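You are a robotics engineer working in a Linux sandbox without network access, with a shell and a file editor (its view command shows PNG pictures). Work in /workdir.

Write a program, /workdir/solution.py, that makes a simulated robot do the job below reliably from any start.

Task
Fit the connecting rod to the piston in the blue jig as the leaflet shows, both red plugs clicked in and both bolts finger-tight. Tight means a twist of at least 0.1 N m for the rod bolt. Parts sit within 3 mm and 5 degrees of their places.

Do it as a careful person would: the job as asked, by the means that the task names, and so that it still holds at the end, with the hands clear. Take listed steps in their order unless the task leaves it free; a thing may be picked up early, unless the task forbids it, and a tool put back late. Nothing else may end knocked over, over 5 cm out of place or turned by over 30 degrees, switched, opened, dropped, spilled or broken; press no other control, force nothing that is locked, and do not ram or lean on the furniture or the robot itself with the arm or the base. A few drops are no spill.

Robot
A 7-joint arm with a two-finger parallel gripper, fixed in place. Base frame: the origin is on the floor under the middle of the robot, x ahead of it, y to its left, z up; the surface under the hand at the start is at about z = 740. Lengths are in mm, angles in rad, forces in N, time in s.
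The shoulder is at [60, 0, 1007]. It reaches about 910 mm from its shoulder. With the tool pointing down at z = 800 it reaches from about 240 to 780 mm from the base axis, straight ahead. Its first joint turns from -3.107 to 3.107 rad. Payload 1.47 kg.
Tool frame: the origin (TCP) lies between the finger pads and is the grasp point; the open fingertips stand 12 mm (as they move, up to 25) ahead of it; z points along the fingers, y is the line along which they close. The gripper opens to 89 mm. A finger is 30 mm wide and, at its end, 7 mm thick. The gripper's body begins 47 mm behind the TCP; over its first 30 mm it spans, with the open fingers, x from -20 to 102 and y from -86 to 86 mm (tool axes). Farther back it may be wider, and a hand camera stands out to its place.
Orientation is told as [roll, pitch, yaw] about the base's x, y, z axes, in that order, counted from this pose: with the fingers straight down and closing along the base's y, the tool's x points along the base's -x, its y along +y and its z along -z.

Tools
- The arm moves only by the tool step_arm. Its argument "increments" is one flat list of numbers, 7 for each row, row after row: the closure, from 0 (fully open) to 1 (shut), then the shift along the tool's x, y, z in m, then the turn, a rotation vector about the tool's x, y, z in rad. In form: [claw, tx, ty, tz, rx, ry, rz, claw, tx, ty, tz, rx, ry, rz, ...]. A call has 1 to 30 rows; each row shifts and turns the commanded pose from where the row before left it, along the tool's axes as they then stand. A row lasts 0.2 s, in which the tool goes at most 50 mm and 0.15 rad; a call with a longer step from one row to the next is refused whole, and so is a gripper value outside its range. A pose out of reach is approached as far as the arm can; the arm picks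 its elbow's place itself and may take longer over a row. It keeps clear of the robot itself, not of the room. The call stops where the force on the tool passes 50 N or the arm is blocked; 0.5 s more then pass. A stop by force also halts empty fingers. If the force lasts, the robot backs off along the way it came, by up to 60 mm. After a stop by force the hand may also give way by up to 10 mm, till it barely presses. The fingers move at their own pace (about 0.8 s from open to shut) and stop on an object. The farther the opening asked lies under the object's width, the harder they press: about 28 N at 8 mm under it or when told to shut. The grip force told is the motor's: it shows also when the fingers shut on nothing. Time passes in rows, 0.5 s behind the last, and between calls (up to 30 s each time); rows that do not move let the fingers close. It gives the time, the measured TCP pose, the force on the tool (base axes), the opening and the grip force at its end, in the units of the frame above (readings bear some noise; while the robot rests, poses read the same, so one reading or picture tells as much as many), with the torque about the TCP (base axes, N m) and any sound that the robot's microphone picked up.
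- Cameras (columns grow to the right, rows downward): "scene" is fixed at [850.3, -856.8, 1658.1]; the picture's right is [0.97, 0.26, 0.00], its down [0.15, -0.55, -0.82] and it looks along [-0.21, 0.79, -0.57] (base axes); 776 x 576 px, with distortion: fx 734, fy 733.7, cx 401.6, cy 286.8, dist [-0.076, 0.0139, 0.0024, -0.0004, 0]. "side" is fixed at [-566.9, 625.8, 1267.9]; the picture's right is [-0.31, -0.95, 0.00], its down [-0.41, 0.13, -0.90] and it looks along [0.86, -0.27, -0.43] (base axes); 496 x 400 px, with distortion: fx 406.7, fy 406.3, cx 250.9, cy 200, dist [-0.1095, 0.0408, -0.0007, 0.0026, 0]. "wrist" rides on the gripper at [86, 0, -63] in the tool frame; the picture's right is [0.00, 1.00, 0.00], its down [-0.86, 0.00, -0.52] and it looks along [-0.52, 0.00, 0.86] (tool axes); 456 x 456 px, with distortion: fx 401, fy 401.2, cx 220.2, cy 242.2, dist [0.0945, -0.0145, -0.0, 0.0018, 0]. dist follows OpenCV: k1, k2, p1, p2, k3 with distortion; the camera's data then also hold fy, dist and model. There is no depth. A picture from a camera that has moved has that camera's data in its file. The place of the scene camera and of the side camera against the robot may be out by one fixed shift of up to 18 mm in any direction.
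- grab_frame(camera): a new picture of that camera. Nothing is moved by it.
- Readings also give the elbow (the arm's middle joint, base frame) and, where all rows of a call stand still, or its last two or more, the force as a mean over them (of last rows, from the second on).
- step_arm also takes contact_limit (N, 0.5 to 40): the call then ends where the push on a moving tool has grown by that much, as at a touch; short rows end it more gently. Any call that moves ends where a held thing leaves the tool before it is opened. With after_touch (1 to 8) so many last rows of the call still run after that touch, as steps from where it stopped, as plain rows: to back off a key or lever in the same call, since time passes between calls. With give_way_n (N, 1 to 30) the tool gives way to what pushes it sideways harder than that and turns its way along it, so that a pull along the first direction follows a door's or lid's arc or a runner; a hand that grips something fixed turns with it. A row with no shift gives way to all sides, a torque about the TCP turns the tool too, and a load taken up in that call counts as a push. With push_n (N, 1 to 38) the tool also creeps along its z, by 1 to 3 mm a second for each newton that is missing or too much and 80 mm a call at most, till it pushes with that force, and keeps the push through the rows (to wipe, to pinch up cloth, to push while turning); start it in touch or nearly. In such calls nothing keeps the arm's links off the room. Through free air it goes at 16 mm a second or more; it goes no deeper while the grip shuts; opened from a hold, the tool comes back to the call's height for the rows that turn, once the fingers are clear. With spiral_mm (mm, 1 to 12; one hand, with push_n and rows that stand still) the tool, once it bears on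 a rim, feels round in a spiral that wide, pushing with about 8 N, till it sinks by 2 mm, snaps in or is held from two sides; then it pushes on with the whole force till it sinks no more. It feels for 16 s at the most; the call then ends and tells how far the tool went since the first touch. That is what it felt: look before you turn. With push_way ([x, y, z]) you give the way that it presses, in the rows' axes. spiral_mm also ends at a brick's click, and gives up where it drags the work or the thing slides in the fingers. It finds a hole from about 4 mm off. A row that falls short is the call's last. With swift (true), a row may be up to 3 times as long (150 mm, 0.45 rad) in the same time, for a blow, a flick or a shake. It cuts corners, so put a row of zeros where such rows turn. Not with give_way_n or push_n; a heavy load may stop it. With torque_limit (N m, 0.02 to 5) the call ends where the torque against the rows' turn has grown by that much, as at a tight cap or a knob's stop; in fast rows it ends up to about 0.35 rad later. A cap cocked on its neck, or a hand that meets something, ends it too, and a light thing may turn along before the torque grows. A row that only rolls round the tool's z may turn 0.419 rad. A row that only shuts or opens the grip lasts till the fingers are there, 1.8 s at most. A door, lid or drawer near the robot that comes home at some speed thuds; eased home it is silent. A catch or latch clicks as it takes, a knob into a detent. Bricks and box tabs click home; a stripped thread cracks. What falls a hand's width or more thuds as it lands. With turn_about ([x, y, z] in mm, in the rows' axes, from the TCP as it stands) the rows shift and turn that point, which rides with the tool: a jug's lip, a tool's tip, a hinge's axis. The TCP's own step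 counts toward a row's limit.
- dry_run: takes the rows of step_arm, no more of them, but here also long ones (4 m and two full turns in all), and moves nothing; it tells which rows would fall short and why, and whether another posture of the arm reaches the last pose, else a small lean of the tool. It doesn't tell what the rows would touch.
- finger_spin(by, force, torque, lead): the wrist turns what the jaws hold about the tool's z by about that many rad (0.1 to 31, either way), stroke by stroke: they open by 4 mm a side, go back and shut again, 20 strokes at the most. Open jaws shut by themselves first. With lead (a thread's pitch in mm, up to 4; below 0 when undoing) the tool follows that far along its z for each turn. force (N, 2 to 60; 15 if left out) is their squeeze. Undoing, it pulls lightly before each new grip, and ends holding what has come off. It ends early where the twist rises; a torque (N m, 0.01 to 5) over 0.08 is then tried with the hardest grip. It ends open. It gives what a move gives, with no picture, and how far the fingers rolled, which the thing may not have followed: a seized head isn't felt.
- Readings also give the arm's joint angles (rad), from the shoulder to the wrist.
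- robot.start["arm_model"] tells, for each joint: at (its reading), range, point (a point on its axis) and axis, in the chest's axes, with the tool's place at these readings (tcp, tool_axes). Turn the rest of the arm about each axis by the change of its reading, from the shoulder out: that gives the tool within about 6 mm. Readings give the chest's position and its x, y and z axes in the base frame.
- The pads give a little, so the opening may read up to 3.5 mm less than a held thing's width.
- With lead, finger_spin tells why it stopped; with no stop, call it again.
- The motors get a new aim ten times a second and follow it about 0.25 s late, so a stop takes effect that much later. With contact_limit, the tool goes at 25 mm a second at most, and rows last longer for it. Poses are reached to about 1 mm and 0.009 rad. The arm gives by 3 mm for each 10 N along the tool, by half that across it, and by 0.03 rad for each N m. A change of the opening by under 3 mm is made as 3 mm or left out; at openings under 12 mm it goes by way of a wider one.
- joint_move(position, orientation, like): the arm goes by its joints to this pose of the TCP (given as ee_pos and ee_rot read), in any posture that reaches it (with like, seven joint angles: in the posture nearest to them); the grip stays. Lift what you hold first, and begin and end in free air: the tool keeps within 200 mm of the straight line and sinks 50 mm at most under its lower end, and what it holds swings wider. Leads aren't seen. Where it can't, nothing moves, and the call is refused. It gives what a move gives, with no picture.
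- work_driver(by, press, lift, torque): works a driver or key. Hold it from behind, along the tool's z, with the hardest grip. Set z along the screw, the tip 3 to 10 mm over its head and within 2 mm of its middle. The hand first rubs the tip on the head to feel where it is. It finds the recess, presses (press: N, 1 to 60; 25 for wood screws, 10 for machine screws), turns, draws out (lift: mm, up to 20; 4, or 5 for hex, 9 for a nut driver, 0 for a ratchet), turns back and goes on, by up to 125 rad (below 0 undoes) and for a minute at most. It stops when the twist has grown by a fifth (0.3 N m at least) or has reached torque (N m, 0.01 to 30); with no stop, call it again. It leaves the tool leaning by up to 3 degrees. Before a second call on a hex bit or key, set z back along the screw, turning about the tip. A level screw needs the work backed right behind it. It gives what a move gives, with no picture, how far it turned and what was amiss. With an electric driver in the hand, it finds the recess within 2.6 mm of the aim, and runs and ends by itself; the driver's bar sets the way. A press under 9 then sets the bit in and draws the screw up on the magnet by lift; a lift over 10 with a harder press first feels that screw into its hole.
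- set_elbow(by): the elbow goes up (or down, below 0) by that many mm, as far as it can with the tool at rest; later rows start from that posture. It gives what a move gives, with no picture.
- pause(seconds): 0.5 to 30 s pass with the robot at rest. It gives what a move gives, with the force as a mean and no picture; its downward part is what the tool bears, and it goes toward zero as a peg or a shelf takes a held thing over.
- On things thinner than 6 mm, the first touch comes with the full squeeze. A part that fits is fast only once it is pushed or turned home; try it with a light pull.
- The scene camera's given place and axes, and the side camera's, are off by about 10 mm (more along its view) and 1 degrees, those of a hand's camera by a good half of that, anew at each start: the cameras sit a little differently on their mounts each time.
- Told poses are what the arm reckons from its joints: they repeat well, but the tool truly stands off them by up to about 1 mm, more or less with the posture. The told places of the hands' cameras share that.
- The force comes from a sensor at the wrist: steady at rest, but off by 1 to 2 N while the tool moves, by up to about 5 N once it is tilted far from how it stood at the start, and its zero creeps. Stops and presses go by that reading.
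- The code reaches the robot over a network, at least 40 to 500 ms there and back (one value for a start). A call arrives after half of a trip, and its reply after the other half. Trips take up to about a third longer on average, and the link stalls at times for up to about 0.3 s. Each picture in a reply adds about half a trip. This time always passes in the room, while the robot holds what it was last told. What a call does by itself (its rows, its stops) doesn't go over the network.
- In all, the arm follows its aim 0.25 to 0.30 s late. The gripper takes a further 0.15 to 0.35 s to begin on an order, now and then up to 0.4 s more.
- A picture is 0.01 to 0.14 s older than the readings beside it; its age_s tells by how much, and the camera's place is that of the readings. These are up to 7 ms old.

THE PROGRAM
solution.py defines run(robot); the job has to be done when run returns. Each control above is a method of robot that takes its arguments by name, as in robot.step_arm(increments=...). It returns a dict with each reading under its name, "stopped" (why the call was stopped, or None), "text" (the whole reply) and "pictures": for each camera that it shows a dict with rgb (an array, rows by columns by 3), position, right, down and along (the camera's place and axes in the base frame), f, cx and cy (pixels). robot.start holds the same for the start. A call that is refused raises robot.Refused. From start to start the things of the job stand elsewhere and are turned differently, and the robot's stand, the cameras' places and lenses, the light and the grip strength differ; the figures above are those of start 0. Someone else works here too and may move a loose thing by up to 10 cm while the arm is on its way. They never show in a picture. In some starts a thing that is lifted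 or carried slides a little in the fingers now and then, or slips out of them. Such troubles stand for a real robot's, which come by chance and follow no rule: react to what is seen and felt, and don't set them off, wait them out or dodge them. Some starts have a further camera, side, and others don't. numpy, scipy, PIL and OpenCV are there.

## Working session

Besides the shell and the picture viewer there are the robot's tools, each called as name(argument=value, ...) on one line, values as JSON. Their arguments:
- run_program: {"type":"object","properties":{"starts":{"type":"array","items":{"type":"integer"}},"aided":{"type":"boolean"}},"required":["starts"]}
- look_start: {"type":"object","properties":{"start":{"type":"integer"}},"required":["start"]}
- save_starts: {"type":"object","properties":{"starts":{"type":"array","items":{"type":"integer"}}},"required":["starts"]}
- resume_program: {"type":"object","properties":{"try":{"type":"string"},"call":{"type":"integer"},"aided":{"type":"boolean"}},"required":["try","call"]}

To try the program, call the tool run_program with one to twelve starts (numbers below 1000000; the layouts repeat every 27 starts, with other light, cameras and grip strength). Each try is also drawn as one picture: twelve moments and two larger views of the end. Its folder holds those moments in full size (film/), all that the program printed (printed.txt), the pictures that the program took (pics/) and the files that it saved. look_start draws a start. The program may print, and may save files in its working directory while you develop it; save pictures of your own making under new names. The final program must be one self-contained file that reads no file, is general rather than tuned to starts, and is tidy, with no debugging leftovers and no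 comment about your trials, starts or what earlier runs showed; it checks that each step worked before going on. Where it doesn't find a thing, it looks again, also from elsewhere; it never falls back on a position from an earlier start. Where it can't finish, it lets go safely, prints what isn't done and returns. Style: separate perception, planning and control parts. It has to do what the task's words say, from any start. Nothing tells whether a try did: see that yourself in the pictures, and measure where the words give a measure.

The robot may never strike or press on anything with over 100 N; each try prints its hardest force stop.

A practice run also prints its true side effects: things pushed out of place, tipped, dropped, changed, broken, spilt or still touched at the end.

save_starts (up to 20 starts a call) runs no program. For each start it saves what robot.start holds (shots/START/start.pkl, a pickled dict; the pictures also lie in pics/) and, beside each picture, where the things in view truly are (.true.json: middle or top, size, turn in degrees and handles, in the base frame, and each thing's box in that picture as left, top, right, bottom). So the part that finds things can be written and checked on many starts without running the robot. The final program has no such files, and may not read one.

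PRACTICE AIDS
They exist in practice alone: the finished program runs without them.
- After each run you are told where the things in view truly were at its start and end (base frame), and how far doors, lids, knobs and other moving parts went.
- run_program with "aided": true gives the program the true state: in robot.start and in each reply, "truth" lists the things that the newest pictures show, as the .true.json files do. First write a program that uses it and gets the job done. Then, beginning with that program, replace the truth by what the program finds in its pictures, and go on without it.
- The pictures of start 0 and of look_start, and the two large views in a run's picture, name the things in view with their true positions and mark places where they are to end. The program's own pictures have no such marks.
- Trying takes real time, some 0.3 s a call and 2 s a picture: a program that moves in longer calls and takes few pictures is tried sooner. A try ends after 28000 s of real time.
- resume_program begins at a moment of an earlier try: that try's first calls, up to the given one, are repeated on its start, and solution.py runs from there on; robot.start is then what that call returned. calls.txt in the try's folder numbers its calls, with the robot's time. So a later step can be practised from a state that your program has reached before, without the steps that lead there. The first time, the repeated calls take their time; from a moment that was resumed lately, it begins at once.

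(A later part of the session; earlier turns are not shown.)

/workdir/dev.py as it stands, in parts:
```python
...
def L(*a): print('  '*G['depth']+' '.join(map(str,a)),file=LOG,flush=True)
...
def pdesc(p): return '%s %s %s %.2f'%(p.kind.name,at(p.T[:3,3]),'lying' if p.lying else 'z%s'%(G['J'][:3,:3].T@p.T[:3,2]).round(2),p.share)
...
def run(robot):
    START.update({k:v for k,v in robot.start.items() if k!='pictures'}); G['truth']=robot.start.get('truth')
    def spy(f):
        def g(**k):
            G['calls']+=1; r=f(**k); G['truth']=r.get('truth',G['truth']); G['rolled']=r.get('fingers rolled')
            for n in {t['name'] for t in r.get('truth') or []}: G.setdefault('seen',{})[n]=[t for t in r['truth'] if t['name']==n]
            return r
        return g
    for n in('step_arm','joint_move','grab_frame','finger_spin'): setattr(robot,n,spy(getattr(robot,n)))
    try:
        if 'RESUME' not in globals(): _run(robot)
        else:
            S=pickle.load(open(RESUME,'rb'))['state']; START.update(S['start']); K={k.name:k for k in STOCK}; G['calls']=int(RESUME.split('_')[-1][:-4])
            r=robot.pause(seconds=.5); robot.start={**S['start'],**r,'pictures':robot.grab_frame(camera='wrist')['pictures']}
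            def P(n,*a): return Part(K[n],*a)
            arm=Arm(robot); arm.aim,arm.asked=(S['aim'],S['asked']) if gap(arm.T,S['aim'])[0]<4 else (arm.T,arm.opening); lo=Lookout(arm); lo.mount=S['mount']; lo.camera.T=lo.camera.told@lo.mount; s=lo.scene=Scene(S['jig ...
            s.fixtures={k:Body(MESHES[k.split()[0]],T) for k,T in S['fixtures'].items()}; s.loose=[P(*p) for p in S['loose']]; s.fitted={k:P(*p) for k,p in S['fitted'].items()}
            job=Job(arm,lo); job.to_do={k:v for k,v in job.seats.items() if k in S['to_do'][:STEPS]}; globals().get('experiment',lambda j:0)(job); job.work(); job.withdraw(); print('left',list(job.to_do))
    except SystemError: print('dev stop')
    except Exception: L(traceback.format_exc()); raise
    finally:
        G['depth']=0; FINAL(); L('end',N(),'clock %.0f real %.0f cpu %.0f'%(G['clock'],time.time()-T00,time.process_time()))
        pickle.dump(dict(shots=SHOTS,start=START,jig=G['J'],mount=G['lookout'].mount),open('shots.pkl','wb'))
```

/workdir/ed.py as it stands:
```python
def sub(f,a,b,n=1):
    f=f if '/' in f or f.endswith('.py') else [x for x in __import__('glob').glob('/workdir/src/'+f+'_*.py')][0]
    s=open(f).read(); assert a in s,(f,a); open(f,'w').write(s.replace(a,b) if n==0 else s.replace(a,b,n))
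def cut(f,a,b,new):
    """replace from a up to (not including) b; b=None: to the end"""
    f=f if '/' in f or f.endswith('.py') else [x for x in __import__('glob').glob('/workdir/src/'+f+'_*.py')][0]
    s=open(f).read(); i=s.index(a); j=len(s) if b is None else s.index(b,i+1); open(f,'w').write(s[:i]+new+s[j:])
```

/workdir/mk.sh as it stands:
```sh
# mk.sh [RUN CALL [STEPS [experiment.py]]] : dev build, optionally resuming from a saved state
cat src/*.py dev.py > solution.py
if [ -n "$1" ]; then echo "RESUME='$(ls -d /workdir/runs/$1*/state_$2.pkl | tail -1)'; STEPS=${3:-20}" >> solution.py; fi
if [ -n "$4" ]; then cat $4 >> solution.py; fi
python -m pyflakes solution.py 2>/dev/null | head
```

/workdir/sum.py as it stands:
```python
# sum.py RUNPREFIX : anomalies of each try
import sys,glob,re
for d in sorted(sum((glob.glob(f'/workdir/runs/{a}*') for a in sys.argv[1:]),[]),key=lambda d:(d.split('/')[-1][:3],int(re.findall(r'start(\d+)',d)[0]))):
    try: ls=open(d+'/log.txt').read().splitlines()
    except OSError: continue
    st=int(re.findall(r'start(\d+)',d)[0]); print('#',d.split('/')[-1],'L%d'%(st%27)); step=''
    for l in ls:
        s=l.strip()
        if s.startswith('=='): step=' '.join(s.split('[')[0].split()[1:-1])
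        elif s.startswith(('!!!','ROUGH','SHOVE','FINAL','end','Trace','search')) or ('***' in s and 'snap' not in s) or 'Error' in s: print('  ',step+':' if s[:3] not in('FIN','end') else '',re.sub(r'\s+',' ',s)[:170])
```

run_program(starts=[15,18,13,9,16], aided=true)

```text
start 15: the program crashed; ended at 221 s after 117 calls; force stops 0; side effects: rod rod is still touched; picture: runs/044_start15/film.png
truly, at the start (base frame, mm): connecting rod middle [430.0, -229.0, 831.0], turned -109.0 degrees; rod bearing cap middle [385.0, -530.0, 757.0], turned -69.0 degrees; bare piston middle [486.0, -90.0, 790.0], turned -90.0 degrees; gudgeon pin middle [440.0, -4.0, 754.0], turned 3.0 degrees; bearing shell middle [594.0, -519.0, 753.0], turned 177.0 degrees; bearing shell middle [541.0, -448.0, 753.0], turned -100.0 degrees; yellow transit core middle [617.0, -410.0, 767.0], turned 78.0 degrees; dowel sleeve middle [617.0, -87.0, 748.0], turned -40.0 degrees; red pin plug middle [445.0, 111.0, 767.0], turned 73.0 degrees; red pin plug middle [386.0, -362.0, 767.0], turned 83.0 degrees; rod bolt middle [552.0, 170.0, 755.0], turned -54.0 degrees; rod bolt middle [390.0, 214.0, 751.0], turned 99.0 degrees; orange rod stand middle [439.0, -232.0, 816.0], turned -109.0 degrees; narrow parts board middle [476.0, -365.0, 753.0], turned -90.0 degrees
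truly, at the end (base frame, mm): connecting rod middle [429.0, -230.0, 994.0], turned -109.0 degrees; rod bearing cap middle [385.0, -530.0, 757.0], turned -69.0 degrees; bare piston middle [486.0, -90.0, 790.0], turned -90.0 degrees; gudgeon pin middle [440.0, -4.0, 754.0], turned 3.0 degrees; bearing shell middle [594.0, -519.0, 753.0], turned 177.0 degrees; bearing shell middle [541.0, -448.0, 753.0], turned -100.0 degrees; yellow transit core middle [617.0, -410.0, 767.0], turned 78.0 degrees; dowel sleeve middle [617.0, -87.0, 748.0], turned -40.0 degrees; red pin plug middle [445.0, 111.0, 767.0], turned 73.0 degrees; red pin plug middle [386.0, -362.0, 767.0], turned 83.0 degrees; rod bolt middle [552.0, 170.0, 755.0], turned -54.0 degrees; rod bolt middle [390.0, 214.0, 751.0], turned 99.0 degrees; orange rod stand middle [439.0, -232.0, 816.0], turned -109.0 degrees; narrow parts board middle [476.0, -365.0, 753.0], turned -90.0 degrees
Traceback (most recent call last):
  File "solution.py", line 2868, in run
    if 'RESUME' not in globals(): _run(robot)
                                  ~~~~^^^^^^^
  File "solution.py", line 2768, in run
    job.work()
    ~~~~~~~~^^
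  File "solution.py", line 2591, in work
    self.fit(name, seat, 0.5 * attempt)
    ~~~~~~~~^^^^^^^^^^^^^^^^^^^^^^^^^^^
  File "solution.py", line 2792, in g
    try: r=f(*a,**k)
           ~^^^^^^^^
  File "solution.py", line 2603, in fit
    self.rake_out()
    ~~~~~~~~~~~~~^^
  File "solution.py", line 2628, in rake_out
    if not handler.shove(part, lambda by: all(within_grasp(later, part, by * s) for s in (1, 0.8))):
           ~~~~~~~~~~~~~^^^^^^^^^^^^^^^^^^^^^^^^^^^^^^^^^^^^^^^^^^^^^^^^^^^^^^^^^^^^^^^^^^^^^^^^^^^
  File "solution.py", line 2519, in shove
    plan = plan_shove(space, part, filter(wanted or np.any, roomier_shifts(space, part)), pushers)
  File "solution.py", line 2795, in g
    if after: after(r,pre,*a,**k)
              ~~~~~^^^^^^^^^^^^^^
  File "solution.py", line 2829, in <lambda>
    wrap(None,'plan_shove',lambda r,*a: L('SHOVE',pdesc(a[1]),r and (desc(r[1]),r[0].opening,(r[3]@G['J'][:3,:2]).round()),'%.0fs'%G['dt']))
                                                  ~~~~~^^^^^^
  File "solution.py", line 2786, in pdesc
    def pdesc(p): return '%s %s %s %.2f'%(p.kind.name,at(p.T[:3,3]),'lying' if p.lying else 'z%s'%(G['J'][:3,:3].T@p.T[:3,2]).round(2),p.share)
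                                          ^^^^^^
AttributeError: 'Space' object has no attribute 'kind'

start 18: the program crashed; ended at 222 s after 115 calls; force stops 0; side effects: rod rod is still touched; picture: runs/044_start18/film.png
truly, at the start (base frame, mm): connecting rod middle [402.0, 508.0, 831.0], turned -39.0 degrees; rod bearing cap middle [635.0, 239.0, 757.0], turned -102.0 degrees; bare piston middle [266.0, 563.0, 790.0], turned -45.0 degrees; gudgeon pin middle [159.0, 472.0, 753.0], turned -12.0 degrees; bearing shell middle [476.0, 307.0, 756.0], turned -26.0 degrees; bearing shell middle [563.0, 310.0, 753.0], turned -27.0 degrees; yellow transit core middle [619.0, 385.0, 768.0], turned 159.0 degrees; dowel sleeve middle [352.0, 638.0, 748.0], turned 166.0 degrees; dowel sleeve middle [105.0, 807.0, 756.0], turned -125.0 degrees; red pin plug middle [111.0, 703.0, 767.0], turned 130.0 degrees; red pin plug middle [391.0, 312.0, 767.0], turned 128.0 degrees; rod bolt middle [35.0, 757.0, 751.0], turned -125.0 degrees; rod bolt middle [84.0, 670.0, 755.0], turned 26.0 degrees; narrow parts board middle [457.0, 373.0, 753.0], turned -45.0 degrees
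truly, at the end (base frame, mm): connecting rod middle [402.0, 508.0, 891.0], turned -39.0 degrees; rod bearing cap middle [635.0, 239.0, 757.0], turned -102.0 degrees; bare piston middle [266.0, 563.0, 790.0], turned -45.0 degrees; gudgeon pin middle [159.0, 472.0, 753.0], turned -12.0 degrees; bearing shell middle [476.0, 307.0, 756.0], turned -26.0 degrees; bearing shell middle [563.0, 310.0, 753.0], turned -27.0 degrees; yellow transit core middle [619.0, 385.0, 768.0], turned 159.0 degrees; dowel sleeve middle [352.0, 638.0, 748.0], turned 166.0 degrees; dowel sleeve middle [105.0, 807.0, 756.0], turned -125.0 degrees; red pin plug middle [111.0, 703.0, 767.0], turned 130.0 degrees; red pin plug middle [391.0, 312.0, 767.0], turned 128.0 degrees; rod bolt middle [35.0, 757.0, 751.0], turned -125.0 degrees; rod bolt middle [84.0, 670.0, 755.0], turned 26.0 degrees; orange rod stand middle [408.0, 516.0, 816.0], turned -39.0 degrees; narrow parts board middle [457.0, 373.0, 753.0], turned -45.0 degrees; wide parts board middle [122.0, 719.0, 759.0], turned -43.0 degrees
Traceback (most recent call last):
  File "solution.py", line 2868, in run
    if 'RESUME' not in globals(): _run(robot)
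                                  ~~~~^^^^^^^
  File "solution.py", line 2768, in run
    job.work()
    ~~~~~~~~^^
  File "solution.py", line 2591, in work
    self.fit(name, seat, 0.5 * attempt)
    ~~~~~~~~^^^^^^^^^^^^^^^^^^^^^^^^^^^
  File "solution.py", line 2792, in g
    try: r=f(*a,**k)
           ~^^^^^^^^
  File "solution.py", line 2603, in fit
    self.rake_out()
    ~~~~~~~~~~~~~^^
  File "solution.py", line 2628, in rake_out
    if not handler.shove(part, lambda by: all(within_grasp(later, part, by * s) for s in (1, 0.8))):
           ~~~~~~~~~~~~~^^^^^^^^^^^^^^^^^^^^^^^^^^^^^^^^^^^^^^^^^^^^^^^^^^^^^^^^^^^^^^^^^^^^^^^^^^^
  File "solution.py", line 2519, in shove
    plan = plan_shove(space, part, filter(wanted or np.any, roomier_shifts(space, part)), pushers)
  File "solution.py", line 2795, in g
    if after: after(r,pre,*a,**k)
              ~~~~~^^^^^^^^^^^^^^
  File "solution.py", line 2829, in <lambda>
    wrap(None,'plan_shove',lambda r,*a: L('SHOVE',pdesc(a[1]),r and (desc(r[1]),r[0].opening,(r[3]@G['J'][:3,:2]).round()),'%.0fs'%G['dt']))
                                                  ~~~~~^^^^^^
  File "solution.py", line 2786, in pdesc
    def pdesc(p): return '%s %s %s %.2f'%(p.kind.name,at(p.T[:3,3]),'lying' if p.lying else 'z%s'%(G['J'][:3,:3].T@p.T[:3,2]).round(2),p.share)
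                                          ^^^^^^
AttributeError: 'Space' object has no attribute 'kind'

start 13: the program crashed; ended at 201 s after 109 calls; force stops 0; side effects: rod rod is still touched; picture: runs/044_start13/film.png
truly, at the start (base frame, mm): connecting rod middle [535.0, 335.0, 831.0], turned -40.0 degrees; rod bearing cap middle [709.0, 68.0, 757.0], turned -72.0 degrees; bare piston middle [407.0, 421.0, 790.0], turned -45.0 degrees; gudgeon pin middle [457.0, 543.0, 753.0], turned -136.0 degrees; bearing shell middle [464.0, 205.0, 753.0], turned 30.0 degrees; bearing shell middle [648.0, 112.0, 753.0], turned -52.0 degrees; yellow transit core middle [393.0, 257.0, 768.0], turned 137.0 degrees; dowel sleeve middle [213.0, 449.0, 756.0], turned 156.0 degrees; red pin plug middle [264.0, 546.0, 767.0], turned 119.0 degrees; red pin plug middle [523.0, 137.0, 767.0], turned 126.0 degrees; rod bolt middle [109.0, 492.0, 746.0], turned -140.0 degrees; rod bolt middle [190.0, 590.0, 752.0], turned 24.0 degrees; orange rod stand middle [542.0, 342.0, 816.0], turned -40.0 degrees; narrow parts board middle [591.0, 196.0, 753.0], turned -47.0 degrees
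truly, at the end (base frame, mm): connecting rod middle [535.0, 335.0, 891.0], turned -40.0 degrees; rod bearing cap middle [709.0, 68.0, 757.0], turned -72.0 degrees; bare piston middle [407.0, 421.0, 790.0], turned -45.0 degrees; gudgeon pin middle [457.0, 543.0, 753.0], turned -136.0 degrees; bearing shell middle [464.0, 205.0, 753.0], turned 30.0 degrees; bearing shell middle [648.0, 112.0, 753.0], turned -52.0 degrees; yellow transit core middle [393.0, 257.0, 768.0], turned 137.0 degrees; dowel sleeve middle [213.0, 449.0, 756.0], turned 156.0 degrees; red pin plug middle [264.0, 546.0, 767.0], turned 119.0 degrees; red pin plug middle [523.0, 137.0, 767.0], turned 126.0 degrees; rod bolt middle [109.0, 492.0, 746.0], turned -140.0 degrees; rod bolt middle [190.0, 590.0, 752.0], turned 24.0 degrees; orange rod stand middle [542.0, 342.0, 816.0], turned -40.0 degrees; narrow parts board middle [591.0, 196.0, 753.0], turned -47.0 degrees; wide parts board middle [278.0, 560.0, 759.0], turned -54.0 degrees
Traceback (most recent call last):
  File "solution.py", line 2868, in run
    if 'RESUME' not in globals(): _run(robot)
                                  ~~~~^^^^^^^
  File "solution.py", line 2768, in run
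    job.work()
    ~~~~~~~~^^
  File "solution.py", line 2591, in work
    self.fit(name, seat, 0.5 * attempt)
    ~~~~~~~~^^^^^^^^^^^^^^^^^^^^^^^^^^^
  File "solution.py", line 2792, in g
    try: r=f(*a,**k)
           ~^^^^^^^^
  File "solution.py", line 2603, in fit
    self.rake_out()
    ~~~~~~~~~~~~~^^
  File "solution.py", line 2628, in rake_out
    if not handler.shove(part, lambda by: all(within_grasp(later, part, by * s) for s in (1, 0.8))):
           ~~~~~~~~~~~~~^^^^^^^^^^^^^^^^^^^^^^^^^^^^^^^^^^^^^^^^^^^^^^^^^^^^^^^^^^^^^^^^^^^^^^^^^^^
  File "solution.py", line 2519, in shove
    plan = plan_shove(space, part, filter(wanted or np.any, roomier_shifts(space, part)), pushers)
  File "solution.py", line 2795, in g
    if after: after(r,pre,*a,**k)
              ~~~~~^^^^^^^^^^^^^^
  File "solution.py", line 2829, in <lambda>
    wrap(None,'plan_shove',lambda r,*a: L('SHOVE',pdesc(a[1]),r and (desc(r[1]),r[0].opening,(r[3]@G['J'][:3,:2]).round()),'%.0fs'%G['dt']))
                                                  ~~~~~^^^^^^
  File "solution.py", line 2786, in pdesc
    def pdesc(p): return '%s %s %s %.2f'%(p.kind.name,at(p.T[:3,3]),'lying' if p.lying else 'z%s'%(G['J'][:3,:3].T@p.T[:3,2]).round(2),p.share)
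                                          ^^^^^^
AttributeError: 'Space' object has no attribute 'kind'

start 9: the program crashed; ended at 221 s after 115 calls; force stops 0; side effects: rod rod is still touched; picture: runs/044_start9/film.png
truly, at the start (base frame, mm): connecting rod middle [440.0, 461.0, 831.0], turned -53.0 degrees; rod bearing cap middle [604.0, 227.0, 757.0], turned 35.0 degrees; bare piston middle [337.0, 563.0, 790.0], turned -45.0 degrees; gudgeon pin middle [135.0, 583.0, 761.0], turned -6.0 degrees; bearing shell middle [705.0, 295.0, 753.0], turned -107.0 degrees; bearing shell middle [628.0, 318.0, 753.0], turned -61.0 degrees; yellow transit core middle [493.0, 412.0, 771.0], turned 150.0 degrees; dowel sleeve middle [251.0, 612.0, 748.0], turned -52.0 degrees; dowel sleeve middle [345.0, 408.0, 748.0], turned 89.0 degrees; red pin plug middle [173.0, 684.0, 767.0], turned 128.0 degrees; red pin plug middle [463.0, 294.0, 767.0], turned 133.0 degrees; rod bolt middle [155.0, 816.0, 747.0], turned 118.0 degrees; rod bolt middle [534.0, 564.0, 746.0], turned 130.0 degrees
truly, at the end (base frame, mm): connecting rod middle [441.0, 462.0, 995.0], turned -52.0 degrees; rod bearing cap middle [604.0, 227.0, 757.0], turned 35.0 degrees; bare piston middle [337.0, 563.0, 790.0], turned -45.0 degrees; gudgeon pin middle [135.0, 583.0, 761.0], turned -6.0 degrees; bearing shell middle [705.0, 295.0, 753.0], turned -107.0 degrees; bearing shell middle [628.0, 318.0, 753.0], turned -61.0 degrees; yellow transit core middle [493.0, 412.0, 771.0], turned 150.0 degrees; dowel sleeve middle [251.0, 612.0, 748.0], turned -52.0 degrees; dowel sleeve middle [345.0, 408.0, 748.0], turned 89.0 degrees; red pin plug middle [173.0, 684.0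, 767.0], turned 128.0 degrees; red pin plug middle [463.0, 294.0, 767.0], turned 133.0 degrees; rod bolt middle [155.0, 816.0, 747.0], turned 118.0 degrees; rod bolt middle [534.0, 564.0, 746.0], turned 130.0 degrees; orange rod stand middle [448.0, 467.0, 816.0], turned -53.0 degrees; narrow parts board middle [523.0, 361.0, 753.0], turned -40.0 degrees
Traceback (most recent call last):
  File "solution.py", line 2868, in run
    if 'RESUME' not in globals(): _run(robot)
                                  ~~~~^^^^^^^
  File "solution.py", line 2768, in run
    job.work()
    ~~~~~~~~^^
  File "solution.py", line 2591, in work
    self.fit(name, seat, 0.5 * attempt)
    ~~~~~~~~^^^^^^^^^^^^^^^^^^^^^^^^^^^
  File "solution.py", line 2792, in g
    try: r=f(*a,**k)
           ~^^^^^^^^
  File "solution.py", line 2603, in fit
    self.rake_out()
    ~~~~~~~~~~~~~^^
  File "solution.py", line 2628, in rake_out
    if not handler.shove(part, lambda by: all(within_grasp(later, part, by * s) for s in (1, 0.8))):
           ~~~~~~~~~~~~~^^^^^^^^^^^^^^^^^^^^^^^^^^^^^^^^^^^^^^^^^^^^^^^^^^^^^^^^^^^^^^^^^^^^^^^^^^^
  File "solution.py", line 2519, in shove
    plan = plan_shove(space, part, filter(wanted or np.any, roomier_shifts(space, part)), pushers)
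  File "solution.py", line 2795, in g
    if after: after(r,pre,*a,**k)
              ~~~~~^^^^^^^^^^^^^^
  File "solution.py", line 2829, in <lambda>
    wrap(None,'plan_shove',lambda r,*a: L('SHOVE',pdesc(a[1]),r and (desc(r[1]),r[0].opening,(r[3]@G['J'][:3,:2]).round()),'%.0fs'%G['dt']))
                                                  ~~~~~^^^^^^
  File "solution.py", line 2786, in pdesc
    def pdesc(p): return '%s %s %s %.2f'%(p.kind.name,at(p.T[:3,3]),'lying' if p.lying else 'z%s'%(G['J'][:3,:3].T@p.T[:3,2]).round(2),p.share)
                                          ^^^^^^
AttributeError: 'Space' object has no attribute 'kind'

start 16: the program crashed; ended at 278 s after 120 calls; force stops 0; side effects: rod rod is still touched; picture: runs/044_start16/film.png
truly, at the start (base frame, mm): 
truly, at the end (base frame, mm): 
Traceback (most recent call last):
  File "solution.py", line 2868, in run
    if 'RESUME' not in globals(): _run(robot)
                                  ~~~~^^^^^^^
  File "solution.py", line 2768, in run
    job.work()
    ~~~~~~~~^^
  File "solution.py", line 2591, in work
    self.fit(name, seat, 0.5 * attempt)
    ~~~~~~~~^^^^^^^^^^^^^^^^^^^^^^^^^^^
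  File "solution.py", line 2792, in g
    try: r=f(*a,**k)
           ~^^^^^^^^
  File "solution.py", line 2603, in fit
    self.rake_out()
    ~~~~~~~~~~~~~^^
  File "solution.py", line 2628, in rake_out
    if not handler.shove(part, lambda by: all(within_grasp(later, part, by * s) for s in (1, 0.8))):
           ~~~~~~~~~~~~~^^^^^^^^^^^^^^^^^^^^^^^^^^^^^^^^^^^^^^^^^^^^^^^^^^^^^^^^^^^^^^^^^^^^^^^^^^^
  File "solution.py", line 2519, in shove
    plan = plan_shove(space, part, filter(wanted or np.any, roomier_shifts(space, part)), pushers)
  File "solution.py", line 2795, in g
    if after: after(r,pre,*a,**k)
              ~~~~~^^^^^^^^^^^^^^
  File "solution.py", line 2829, in <lambda>
    wrap(None,'plan_shove',lambda r,*a: L('SHOVE',pdesc(a[1]),r and (desc(r[1]),r[0].opening,(r[3]@G['J'][:3,:2]).round()),'%.0fs'%G['dt']))
                                                  ~~~~~^^^^^^
  File "solution.py", line 2786, in pdesc
    def pdesc(p): return '%s %s %s %.2f'%(p.kind.name,at(p.T[:3,3]),'lying' if p.lying else 'z%s'%(G['J'][:3,:3].T@p.T[:3,2]).round(2),p.share)
                                          ^^^^^^
AttributeError: 'Space' object has no attribute 'kind'
```

```bash
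cd /workdir; python - <<'E'
from ed import *
sub('dev.py',"pdesc(a[1]),r and","pdesc(a[2]),r and")
sub('dev.py',"        if after: after(r,pre,*a,**k)\n","        try: after and after(r,pre,*a,**k)\n        except SystemError: raise\n        except Exception as e: L('log error',name,repr(e))\n")
sub('dev.py',"except Exception: L(traceback.format_exc()); raise","except Exception as e: L(traceback.format_exc()); print('CRASH',repr(e))")
E
sh mk.sh; tail -n 3 runs/044_start16/log.txt | cut -c1-150
```

```text
AttributeError: 'Space' object has no attribute 'kind'

end [c120 p29] clock 278 real 742 cpu 365
```

run_program(starts=[15,18,13,9,16], aided=true)

```text
start 15: the program ran to its end; ended at 1790 s after 868 calls; force stops 0; side effects: none; picture: runs/045_start15/film.png
truly, at the start (base frame, mm): connecting rod middle [430.0, -229.0, 831.0], turned -109.0 degrees; rod bearing cap middle [385.0, -530.0, 757.0], turned -69.0 degrees; bare piston middle [486.0, -90.0, 790.0], turned -90.0 degrees; gudgeon pin middle [440.0, -4.0, 754.0], turned 3.0 degrees; bearing shell middle [594.0, -519.0, 753.0], turned 177.0 degrees; bearing shell middle [541.0, -448.0, 753.0], turned -100.0 degrees; yellow transit core middle [617.0, -410.0, 767.0], turned 78.0 degrees; dowel sleeve middle [617.0, -87.0, 748.0], turned -40.0 degrees; red pin plug middle [445.0, 111.0, 767.0], turned 73.0 degrees; red pin plug middle [386.0, -362.0, 767.0], turned 83.0 degrees; rod bolt middle [552.0, 170.0, 755.0], turned -54.0 degrees; rod bolt middle [390.0, 214.0, 751.0], turned 99.0 degrees; orange rod stand middle [439.0, -232.0, 816.0], turned -109.0 degrees; narrow parts board middle [476.0, -365.0, 753.0], turned -90.0 degrees
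truly, at the end (base frame, mm): connecting rod middle [486.0, -90.0, 859.0], turned -90.0 degrees; rod bearing cap middle [486.0, -90.0, 953.0], turned 89.0 degrees; bare piston middle [486.0, -90.0, 790.0], turned -90.0 degrees; gudgeon pin middle [486.0, -90.0, 801.0], turned -90.0 degrees; bearing shell middle [488.0, -90.0, 923.0], turned -90.0 degrees; bearing shell middle [484.0, -89.0, 948.0], turned -90.0 degrees; yellow transit core middle [486.0, -90.0, 935.0], turned -90.0 degrees; dowel sleeve middle [523.0, -90.0, 937.0], turned 2.0 degrees; red pin plug middle [486.0, -53.0, 801.0], turned -179.0 degrees; red pin plug middle [486.0, -127.0, 801.0], turned 0.0 degrees; rod bolt middle [450.0, -89.0, 947.0], turned -128.0 degrees; rod bolt middle [523.0, -90.0, 947.0], turned -67.0 degrees; orange rod stand middle [439.0, -232.0, 816.0], turned -109.0 degrees; wide parts board middle [466.0, 111.0, 759.0], turned -100.0 degrees
lower shell: the shell cannot be brought to its place as it is held
lower shell: the shell did not come up
cap: the arm was stopped on its way (the held thing left the tool)
All parts are fitted.

start 18: the program ran to its end; ended at 1372 s after 677 calls; force stops 0; side effects: none; picture: runs/045_start18/film.png
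truly, at the start (base frame, mm): connecting rod middle [402.0, 508.0, 831.0], turned -39.0 degrees; rod bearing cap middle [635.0, 239.0, 757.0], turned -102.0 degrees; bare piston middle [266.0, 563.0, 790.0], turned -45.0 degrees; gudgeon pin middle [159.0, 472.0, 753.0], turned -12.0 degrees; bearing shell middle [476.0, 307.0, 756.0], turned -26.0 degrees; bearing shell middle [563.0, 310.0, 753.0], turned -27.0 degrees; yellow transit core middle [619.0, 385.0, 768.0], turned 159.0 degrees; dowel sleeve middle [352.0, 638.0, 748.0], turned 166.0 degrees; dowel sleeve middle [105.0, 807.0, 756.0], turned -125.0 degrees; red pin plug middle [111.0, 703.0, 767.0], turned 130.0 degrees; red pin plug middle [391.0, 312.0, 767.0], turned 128.0 degrees; rod bolt middle [35.0, 757.0, 751.0], turned -125.0 degrees; rod bolt middle [84.0, 670.0, 755.0], turned 26.0 degrees; narrow parts board middle [457.0, 373.0, 753.0], turned -45.0 degrees
truly, at the end (base frame, mm): connecting rod middle [266.0, 563.0, 859.0], turned -46.0 degrees; rod bearing cap middle [266.0, 563.0, 953.0], turned -46.0 degrees; bare piston middle [266.0, 562.0, 790.0], turned -45.0 degrees; gudgeon pin middle [266.0, 563.0, 801.0], turned 135.0 degrees; bearing shell middle [268.0, 564.0, 923.0], turned -46.0 degrees; bearing shell middle [264.0, 562.0, 948.0], turned -46.0 degrees; yellow transit core middle [266.0, 563.0, 935.0], turned -46.0 degrees; red pin plug middle [240.0, 589.0, 801.0], turned 45.0 degrees; red pin plug middle [292.0, 536.0, 801.0], turned 45.0 degrees; rod bolt middle [292.0, 589.0, 947.0], turned 155.0 degrees; rod bolt middle [240.0, 538.0, 947.0], turned 112.0 degrees; orange rod stand middle [408.0, 516.0, 816.0], turned -39.0 degrees; narrow parts board middle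 [457.0, 373.0, 753.0], turned -45.0 degrees
All parts are fitted.

start 13: the program ran to its end; ended at 1416 s after 667 calls; force stops 0; side effects: none; picture: runs/045_start13/film.png
truly, at the start (base frame, mm): connecting rod middle [535.0, 335.0, 831.0], turned -40.0 degrees; rod bearing cap middle [709.0, 68.0, 757.0], turned -72.0 degrees; bare piston middle [407.0, 421.0, 790.0], turned -45.0 degrees; gudgeon pin middle [457.0, 543.0, 753.0], turned -136.0 degrees; bearing shell middle [464.0, 205.0, 753.0], turned 30.0 degrees; bearing shell middle [648.0, 112.0, 753.0], turned -52.0 degrees; yellow transit core middle [393.0, 257.0, 768.0], turned 137.0 degrees; dowel sleeve middle [213.0, 449.0, 756.0], turned 156.0 degrees; red pin plug middle [264.0, 546.0, 767.0], turned 119.0 degrees; red pin plug middle [523.0, 137.0, 767.0], turned 126.0 degrees; rod bolt middle [109.0, 492.0, 746.0], turned -140.0 degrees; rod bolt middle [190.0, 590.0, 752.0], turned 24.0 degrees; orange rod stand middle [542.0, 342.0, 816.0], turned -40.0 degrees; narrow parts board middle [591.0, 196.0, 753.0], turned -47.0 degrees
truly, at the end (base frame, mm): connecting rod middle [407.0, 421.0, 859.0], turned -45.0 degrees; rod bearing cap middle [408.0, 421.0, 953.0], turned -45.0 degrees; bare piston middle [407.0, 421.0, 790.0], turned -45.0 degrees; gudgeon pin middle [408.0, 421.0, 801.0], turned 135.0 degrees; bearing shell middle [409.0, 422.0, 923.0], turned 135.0 degrees; bearing shell middle [406.0, 419.0, 948.0], turned -45.0 degrees; yellow transit core middle [408.0, 420.0, 935.0], turned 135.0 degrees; red pin plug middle [381.0, 447.0, 801.0], turned -131.0 degrees; red pin plug middle [434.0, 395.0, 801.0], turned 45.0 degrees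; rod bolt middle [433.0, 447.0, 947.0], turned 101.0 degrees; rod bolt middle [381.0, 395.0, 947.0], turned 83.0 degrees; orange rod stand middle [542.0, 341.0, 816.0], turned -41.0 degrees
All parts are fitted.

start 9: the program ran to its end; ended at 1211 s after 527 calls; force stops 0; side effects: rod dowel1 on the floor; picture: runs/045_start9/film.png
truly, at the start (base frame, mm): connecting rod middle [440.0, 461.0, 831.0], turned -53.0 degrees; rod bearing cap middle [604.0, 227.0, 757.0], turned 35.0 degrees; bare piston middle [337.0, 563.0, 790.0], turned -45.0 degrees; gudgeon pin middle [135.0, 583.0, 761.0], turned -6.0 degrees; bearing shell middle [705.0, 295.0, 753.0], turned -107.0 degrees; bearing shell middle [628.0, 318.0, 753.0], turned -61.0 degrees; yellow transit core middle [493.0, 412.0, 771.0], turned 150.0 degrees; dowel sleeve middle [251.0, 612.0, 748.0], turned -52.0 degrees; dowel sleeve middle [345.0, 408.0, 748.0], turned 89.0 degrees; red pin plug middle [173.0, 684.0, 767.0], turned 128.0 degrees; red pin plug middle [463.0, 294.0, 767.0], turned 133.0 degrees; rod bolt middle [155.0, 816.0, 747.0], turned 118.0 degrees; rod bolt middle [534.0, 564.0, 746.0], turned 130.0 degrees
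truly, at the end (base frame, mm): connecting rod middle [337.0, 563.0, 859.0], turned -44.0 degrees; rod bearing cap middle [604.0, 227.0, 757.0], turned 35.0 degrees; bare piston middle [337.0, 562.0, 790.0], turned -42.0 degrees; gudgeon pin middle [338.0, 562.0, 801.0], turned 138.0 degrees; bearing shell middle [705.0, 295.0, 753.0], turned -107.0 degrees; bearing shell middle [628.0, 318.0, 753.0], turned -61.0 degrees; yellow transit core middle [493.0, 412.0, 771.0], turned 150.0 degrees; dowel sleeve middle [362.0, 589.0, 937.0], turned 129.0 degrees; dowel sleeve middle [434.0, 679.0, 8.0], turned 31.0 degrees; red pin plug middle [309.0, 587.0, 801.0], turned -132.0 degrees; red pin plug middle [364.0, 538.0, 801.0], turned 48.0 degrees; rod bolt middle [155.0, 816.0, 747.0], turned 118.0 degrees; rod bolt middle [586.0, 533.0, 747.0], turned 17.0 degrees; wide parts board middle [185.0, 701.0, 759.0], turned -45.0 degrees; orange rod stand middle [448.0, 467.0, 816.0], turned -53.0 degrees; rod leaflet middle [-52.0, 936.0, 873.0], turned -45.0 degrees
rear sleeve: the arm was stopped on its way (the held thing left the tool)
dev stop

start 16: the program ran to its end; ended at 2131 s after 846 calls; force stops 0; side effects: none; picture: runs/045_start16/film.png
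truly, at the start (base frame, mm): 
truly, at the end (base frame, mm): connecting rod middle [536.0, 261.0, 859.0], turned 90.0 degrees; rod bearing cap middle [536.0, 260.0, 953.0], turned -89.0 degrees; bare piston middle [536.0, 260.0, 790.0], turned -90.0 degrees; gudgeon pin middle [536.0, 260.0, 801.0], turned -90.0 degrees; bearing shell middle [538.0, 260.0, 923.0], turned 90.0 degrees; bearing shell middle [534.0, 261.0, 948.0], turned -90.0 degrees; yellow transit core middle [536.0, 260.0, 935.0], turned -90.0 degrees; dowel sleeve middle [500.0, 260.0, 937.0], turned 72.0 degrees; dowel sleeve middle [573.0, 261.0, 937.0], turned -84.0 degrees; red pin plug middle [536.0, 297.0, 801.0], turned 0.0 degrees; red pin plug middle [536.0, 223.0, 801.0], turned 0.0 degrees; rod bolt middle [500.0, 260.0, 947.0], turned -36.0 degrees; rod bolt middle [573.0, 261.0, 947.0], turned 175.0 degrees; orange rod stand middle [594.0, 117.0, 816.0], turned -92.0 degrees; narrow parts board middle [513.0, -18.0, 753.0], turned -86.0 degrees
pin: it sticks 13 mm short of its place
lower shell: the shell cannot be brought to its place as it is held
lower shell: the shell cannot be brought to its place as it is held
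upper shell: the shell cannot be brought to its place as it is held
cap: the arm was stopped on its way (the held thing left the tool)
All parts are fitted.
```

```bash
cd /workdir; python sum.py 045
```

```text
# 045_start9 L9
   rod: SHOVE bolt [-311.2 39.6 8.3] lying 0.44 None 0s
   rod: SHOVE bolt [-311.2 39.6 8.3] lying 0.44 None 0s
   rod: SHOVE bolt [144.4 129.6 8.5] lying 0.39 ('[136.3 110.6 145.6] tilt 15 lean -2 cam -37', 24.0, array([97., -0.])) 64s
   left plug: search plug [-202.2 -29.6 27.3]
   rear sleeve: *** heard: thud [c316 p61]
   rear sleeve: !!! the arm was stopped on its way (the held thing left the tool) [c316 p61]
   rear sleeve: *** heard: thud, thud [c317 p61]
   rear sleeve: search sleeve [ 90.1 -58.6 174.5]
   front sleeve: search sleeve None
   front sleeve: !!! no sleeve is to be seen [c527 p114]
    FINAL pin [2 1 0]/7;
    end [c527 p114] clock 1211 real 1754 cpu 452
# 045_start13 L13
   rod: SHOVE sleeve [ 44. 114.7 8. ] lying 0.45 None 27s
   rod: SHOVE sleeve [ 44. 114.7 8. ] lying 0.45 ('[ 50.3 103.8 142. ] tilt 18 lean 2 cam 161', 24.0, array([21., -6.])) 106s
   rear sleeve: ROUGH ('[ 59.8 108.9 36. ] tilt 7 lean 6 cam -76', 'w 16.0 op 20', 'STAGE [400. 38. 8.]') 34s
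    FINAL pin [1 0 0]/71; lower shell [1 2 0]/7; core [ 2 0 -1]/3; upper shell [ 1 -2 -1]/173;
    end [c667 p123] clock 1416 real 2267 cpu 361
# 045_start15 L15
   rod: SHOVE sleeve [ -3.1 130.1 7.9] lying 0.37 ('[-46.9 101.5 124.9] tilt 37 lean 10 cam -179', 24.0, array([-97., 0.])) 83s
   left plug: search plug [-202.1 -40.5 27.1]
   lower shell: !!! the shell cannot be brought to its place as it is held [c451 p87]
   lower shell: !!! the shell did not come up [c480 p91]
   lower shell: search shell [161.8 82.8 57.6]
   cap: *** heard: thud [c630 p124]
   cap: !!! the arm was stopped on its way (the held thing left the tool) [c630 p124]
   cap: search cap [301.3 -32.9 395.1]
    FINAL pin [-1 0 -1]/161; lower shell [-1 2 -1]/7; core [-1 0 -2]/42; upper shell [-2 -2 -2]/173;
    end [c868 p161] clock 1790 real 2627 cpu 361
# 045_start16 L16
   rod: SHOVE bolt [82. 15.1 8.2] lying 0.43 None 273s
   rod: SHOVE bolt [82. 15.1 8.2] lying 0.43 None 410s
   rod: SHOVE sleeve [-18.5 141.1 8. ] lying 0.45 ('[-43.5 108.2 133.5] tilt 30 lean -10 cam 11', 24.0, array([-36., -10.])) 256s
   pin: !!! it sticks 13 mm short of its place [c195 p42]
   lower shell: !!! the shell cannot be brought to its place as it is held [c349 p71]
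   lower shell: !!! the shell cannot be brought to its place as it is held [c374 p75]
   upper shell: !!! the shell cannot be brought to its place as it is held [c503 p99]
   cap: !!! the arm was stopped on its way (the held thing left the tool) [c558 p110]
   cap: search cap [312.7 33.8 140.7]
   rear bolt: ROUGH None 47s
   rear bolt: SHOVE bolt [81.7 14.7 8.2] lying 0.45 ('[88.4 11.3 34. ] tilt 49 lean -49 cam -4', 0.0, array([ -0., -128.])) 45s
   rear bolt: search bolt [ 81.7 -97.2 6.6]
    FINAL pin [1 0 0]/48; lower shell [1 2 0]/8; core [ 1 0 -1]/91; upper shell [ 0 -2 -1]/172;
    end [c846 p156] clock 2131 real 3797 cpu 1272
# 045_start18 L18
   rod: SHOVE bolt [-196.4 -61.5 16.1] lying 0.48 ('[-171.2 -131.7 151.7] tilt 20 lean 0 cam 86', 24.0, array([-21., 6.])) 492s
   rod: SHOVE sleeve [ 7.3 113.1 7.9] lying 0.41 ('[ 71.9 110.7 149.4] tilt 19 lean 13 cam -68', 24.0, array([-50., 0.])) 109s
    FINAL pin [0 0 0]/4; lower shell [0 2 0]/10; core [ 0 0 -1]/24; upper shell [-1 -2 -2]/170;
    end [c677 p127] clock 1372 real 2751 cpu 778
```

```bash
cd /workdir; cat roll.py; python roll.py 045_start18 045_start13 2>&1 | cut -c1-200; awk '/== lower shell/,0' runs/045_start18/log.txt | cut -c1-170 | grep -v "confirm\|jig seen\|route"
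```

```text
# roll.py RUN.. : true tilts of shells/core on the assembly through a try
import sys,glob,pickle,numpy as np
for a in sys.argv[1:]:
  for f in sorted(glob.glob(f'/workdir/runs/{a}*/shots.pkl')):
    d=pickle.load(open(f,'rb')); J=d['jig']; last=None; print('#',f.split('/')[-2])
    for s in d['shots']:
        o=[]
        for t in s['truth'] or []:
            p=(np.array(t['centre'])-J[:3,3])@J[:3,:3]
            if t['name'] in('bearing shell','yellow transit core','rod bearing cap') and abs(p[0])<10 and abs(p[1])<10 and 170<p[2]<216: o.append((round(p[2]),t['name'].split()[-1],t['tilt'],p[:2].round().astype(int).tolist()))
        k=[(x[1],x[2]) for x in sorted(o)]
        if o and k!=last: print(' c%d %s'%(s['call'],s['tag'].split()[1]),*['%s%d %s%s'%(x[1],x[0],x[2],x[3]) for x in sorted(o)]); last=k
# 045_start18
 c345 check shell183 6[1, 1]
 c362 check shell183 3[0, 0]
 c429 check shell183 9[1, 1] core195 28[0, -1]
 c468 check shell183 8[1, 1] core195 29[0, -1] shell208 172[-1, -2]
 c502 check shell183 8[1, 1] core195 29[0, -1] shell208 172[-1, -2] cap213 0[0, 0]
 c546 check shell183 9[1, 1] core195 29[0, -1] shell208 171[-1, -2] cap213 0[-1, -1]
 c591 check shell183 9[0, 2] core195 26[0, 0] shell208 171[-1, -2] cap213 0[0, 0]
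 c671 check shell183 10[0, 2] core195 24[0, 0] shell208 170[-1, -2] cap213 0[0, 0]
# 045_start13
 c373 check shell183 2[0, 1]
 c419 check shell183 2[0, 1] core195 0[-1, 0]
 c457 check shell183 5[-1, 2] core195 2[0, 1] shell209 175[-1, -1]
 c488 check shell183 5[-1, 2] core195 1[0, 1] shell209 175[-1, -1] cap213 0[0, 1]
 c581 check shell183 6[0, 1] core195 3[0, 0] shell209 174[-1, -1] cap213 0[0, 0]
 c662 check shell183 7[1, 2] core195 3[2, 0] shell208 173[1, -2] cap213 0[1, 0]
== lower shell 0.0 [c315 p65] clock 678 real 1818 cpu 747
  plan ('[333.9 -22.8  36.6] tilt 36 lean -21 cam 98', 'w 23.7 op 37', '') 5s
  true_up 0.8 0.007 -> 0.9 0.005
  picked op 23.6 refit 0.5 mm 0.8 deg [c333 p69]
  carried [ -0.    8.8 214.8] tilt 29 lean 0 cam 90 gap 11 op 31.7 [c336 p69]
  pads 0.52 [-0.4  0. ] -1.1 deg true [-1. -1. -0.] tilt 1 p70
  touch 4 [ -0.1   8.6 213.3] F[0.8 1.  0.6] op 23.6 the force on the tool changed by as much as w to go 11.9 [c340 p70]
  advanced short -2.1 [ -0.1   8.6 213.3] F[0.8 1.  0.6] op 23.6 the force on the tool changed by as much as w [c340 p70]
  left [ -0.6 -14.3 252.7] F[0.8 0.7 0.1] op 32.0  [c342 p70]
  check 0.59 [ 0.9  0.4 -0.4] r[ 2.5  0.1 -0.1] true [0. 0. 0.] tilt 6 [c350 p72]
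  touch 10 [  0.2   1.3 220.7] F[0.9 0.8 0.7] op 42.0 the force on the tool changed by as much as w to go 11.3 [c358 p73]
  advanced short -0.8 [  0.2   1.3 220.7] F[0.9 0.8 0.7] op 42.0 the force on the tool changed by as much as w [c358 p73]
  check 0.64 [ 1.1  0.3 -0.3] r[2.2 0.3 0.2] true [-1. -0.  0.] tilt 3 [c366 p75]
  true_up 0.9 0.004 -> 0.6 0.004
  advanced short -1.3 [ -0.    1.8 220.4] F[ 2.5 -1.3 14.3] op 42.4  [c373 p76]
  check 0.67 [ 1.1  0.3 -0.2] r[2.3 0.1 0.4] true [-1. -1. -0.] tilt 3 [c381 p78]
  advanced short -1.1 [ -0.9   1.8 220.5] F[ 2.5  0.2 13.8] op 42.4  [c387 p79]
  check 0.66 [ 1.3  0.2 -0.4] r[2.  0.1 0.1] true [-1. -0.  0.] tilt 3 [c395 p81]
== core 0.0 [c395 p81] clock 824 real 1954 cpu 758
  plan ('[380.8 112.2  49.6] tilt 30 lean -0 cam -66', 'w 32.0 op 45', '') 0s
  picked op 32.0 refit 0.4 mm 0.0 deg [c414 p85]
  carried [  0.    0.5 220.6] tilt 0 lean 0 cam 90 gap 0 op 40.0 [c417 p85]
  pads 0.26 [ 2.  -2.2] 0.0 deg true [-0. -2. -3.] tilt 30 p86
  pads 0.31 [-6.3  5. ] -22.9 deg true [-1.  6.  4.] tilt 30 p86
  carried [  0.1  -1.5 218.4] tilt 0 lean 0 cam 90 gap 0 op 40.0 [c420 p86]
  touch 4 [ -0.2  -0.9 219.9] F[0.9 1.3 0.6] op 32.0 the force on the tool changed by as much as w to go 4.6 [c424 p87]
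  advanced short 1.6 [ -0.2  -0.9 219.9] F[0.9 1.3 0.6] op 32.0 the force on the tool changed by as much as w [c424 p87]
  left [ -0.   -2.  265.6] F[ 1.   0.3 -0.2] op 40.0  [c426 p87]
  check 0.54 [ 0.6 -0.7 -1. ] r[0.  0.  0.1] true [-0. -0. -0.] tilt 28 [c433 p89]
  check 0.51 [ 0.5 -0.8 -0.8] r[-0.  -0.   0.1] true [-0. -0. -1.] tilt 28 [c440 p91]
== upper shell 0.0 [c440 p91] clock 897 real 2023 cpu 761
  plan ('[388.7  31.2  39.7] tilt 0 lean 0 cam 108', 'w 23.7 op 37', '') 0s
  picked op 23.6 refit 0.5 mm 0.0 deg [c457 p95]
  carried [ -0.   -0.2 250.4] tilt 0 lean 0 cam 90 gap 14.5 op 31.7 [c459 p95]
  pads 0.75 [-0.2 -1. ] -0.2 deg true [-1. -0. -0.] tilt 180 p96
  advanced short 0.6 [ -0.8   0.7 250.3] F[1.1 0.6 0. ] op 23.6  [c463 p96]
  left [ -1.1  -0.2 295.5] F[ 0.8  0.5 -0.1] op 32.0  [c465 p96]
  check 0.52 [-0.9 -0.5 -0.4] r[-0.5  0.2 -0.1] true [-0. -2. -1.] tilt 172 [c472 p98]
== cap 0.0 [c472 p98] clock 953 real 2078 cpu 764
  plan ('[490.2  31.6  54.2] tilt 0 lean 0 cam 33', 'w 24.0 op 37', '') 0s
  picked op 24.0 refit 0.8 mm 0.0 deg [c491 p102]
  carried [ -0.   -0.1 250.3] tilt 0 lean 0 cam 90 gap 0 op 32.0 [c493 p102]
  pads 0.61 [-0.3  0.3] -0.1 deg true [-0. -1.  0.] tilt 0 p103
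  advanced short -0.2 [ -0.6  -0.3 250.2] F[0.9 0.2 1.1] op 24.0  [c497 p103]
  left [ -0.1  -0.2 294.1] F[0.9 0.5 0. ] op 32.0  [c499 p103]
  check 0.63 [-0.3 -0.1 -0.2] r[-0.2  0.  -0.2] true [-0. -0. -0.] tilt 0 [c506 p105]
  check 0.64 [ 0.7 -0.2 -1.2] r[ 0.  -0.1 -0.2] true [-0. -1. -0.] tilt 29 [c516 p107]
== rear bolt 0.0 [c516 p107] clock 1031 real 2164 cpu 767
  plan ('[-285.5   -0.5   39.8] tilt 15 lean -14 cam 73', 'w 13.6 op 27', '') 0s
  picked op 14.8 refit 0.0 mm 0.1 deg [c534 p111]
  carried [-15.3  27.7 252.7] tilt 75 lean -0 cam 30 gap 8 op 21.6 [c537 p111]
  pads 0.47 [0.3 1.3] 0.6 deg true [-0. -1.  0.] tilt 1 p112
  advanced short -0.2 [-15.7  26.3 252. ] F[1.1 0.5 0.4] op 14.8  [c541 p112]
  left [-53.2   4.4 264.3] F[1.  0.4 0.5] op 21.6  [c543 p112]
  check 0.51 [ 0.1 -0.6  4.9] r[-0.1  0.1  0. ] true [ 0. -0. -1.] tilt 0 [c551 p114]
  advanced short -0.2 [  0.2  36.7 252.2] F[0.8 0.8 0.3] op 24.8  [c558 p115]
  stroke q7 1.90 [ -0.1  36.8 250.9] F[-0.1  0.7 -1.6] op 13.2  [0.04, 0.17, -0.02]
  stroke q7 1.92 [  0.   36.6 251.1] F[ 0.9  0.7 -1.7] op 13.2  [0.05, 0.16, -0.02]
  stroke q7 1.90 [  0.1  36.3 251. ] F[1.3 0.3 0.3] op 12.8  [0.02, 0.14, -0.03]
  stroke q7 1.92 [ -0.2  36.1 250.5] F[ 0.8  0.6 -1.6] op 13.2  [0.0, 0.15, -0.02]
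  stroke q7 1.92 [ -0.4  36.9 250.5] F[ 0.4  0.5 -1.5] op 13.2  [0.02, 0.12, -0.02]
  stroke q7 1.92 [ -0.3  36.6 250.7] F[1.1 0.3 0.3] op 13.2 the torque grew by the amount asked; the comm [-0.02, 0.23, -0.02]
  screw True None [ -0.   36.7 251.1] F[0.7 0.6 0.2] op 24.4  [c586 p115]
  check 0.54 [0.6 0.3 0. ] r[-0.   0.2  0. ] true [-1. -0. -1.] tilt 0 [c596 p117]
== front bolt 0.0 [c596 p117] clock 1197 real 2454 cpu 772
  plan ('[-202.4  -75.    38.1] tilt 53 lean 0 cam 120', 'w 13.6 op 27', '') 1s
  picked op 13.2 refit 0.4 mm 0.0 deg [c614 p121]
  carried [-19.2 -41.6 248.5] tilt 30 lean 0 cam -165 gap 8 op 21.6 [c617 p121]
  pads 0.54 [ 0.  -0.1] -0.5 deg true [ 0.  0. -0.] tilt 0 p122
  advanced short -0.2 [-19.9 -41.6 247.7] F[0.9 0.5 0.3] op 13.2  [c621 p122]
  left [-41.4 -47.7 286.8] F[1.1 0.4 0.7] op 22.0  [c623 p122]
  check 0.47 [-0.4  0.3  4.9] r[-0.8  0.2  0. ] true [ 0. -1. -1.] tilt 0 [c629 p124]
  advanced short 0.1 [ -0.  -37.  252.8] F[0.8 0.6 0.4] op 25.2  [c635 p125]
  stroke q7 2.00 [ -0.  -36.8 251.7] F[ 0.7  0.7 -1.8] op 14.8  [0.09, 0.17, 0.01]
  stroke q7 2.00 [ -0.  -36.6 252.1] F[1.1 0.8 0.5] op 14.8  [0.04, 0.19, -0.01]
  stroke q7 2.00 [ -0.7 -36.5 251.7] F[0.8 0.4 0.3] op 14.8  [0.05, 0.14, -0.01]
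  stroke q7 1.99 [ -0.4 -36.5 251.7] F[ 0.9  0.8 -1.6] op 14.8  [0.09, 0.13, -0.03]
  stroke q7 2.01 [ -0.1 -36.8 251.9] F[ 2.4 -1.3  0.5] op 13.2  [0.06, 0.12, -0.03]
  stroke q7 2.00 [ -0.1 -36.5 251.9] F[ 0.4  0.5 -1.4] op 13.2  [0.08, 0.1, -0.02]
  stroke q7 -1.30 [  0.3 -36.5 252.2] F[1.7 0.4 0.5] op 13.2 the torque grew by the amount asked; the comm [0.05, 0.09, -0.02]
  screw True None [ -0.6 -35.3 252.5] F[0.7 0.1 0.4] op 25.2  [c667 p125]
  check 0.54 [-0.4  0.5  0.1] r[-0.3  0.   0. ] true [-1. -0. -1.] tilt 0 [c675 p127]
FINAL pin [0 0 0]/4; lower shell [0 2 0]/10; core [ 0  0 -1]/24; upper shell [-1 -2 -2]/170;
end [c677 p127] clock 1372 real 2751 cpu 778
```

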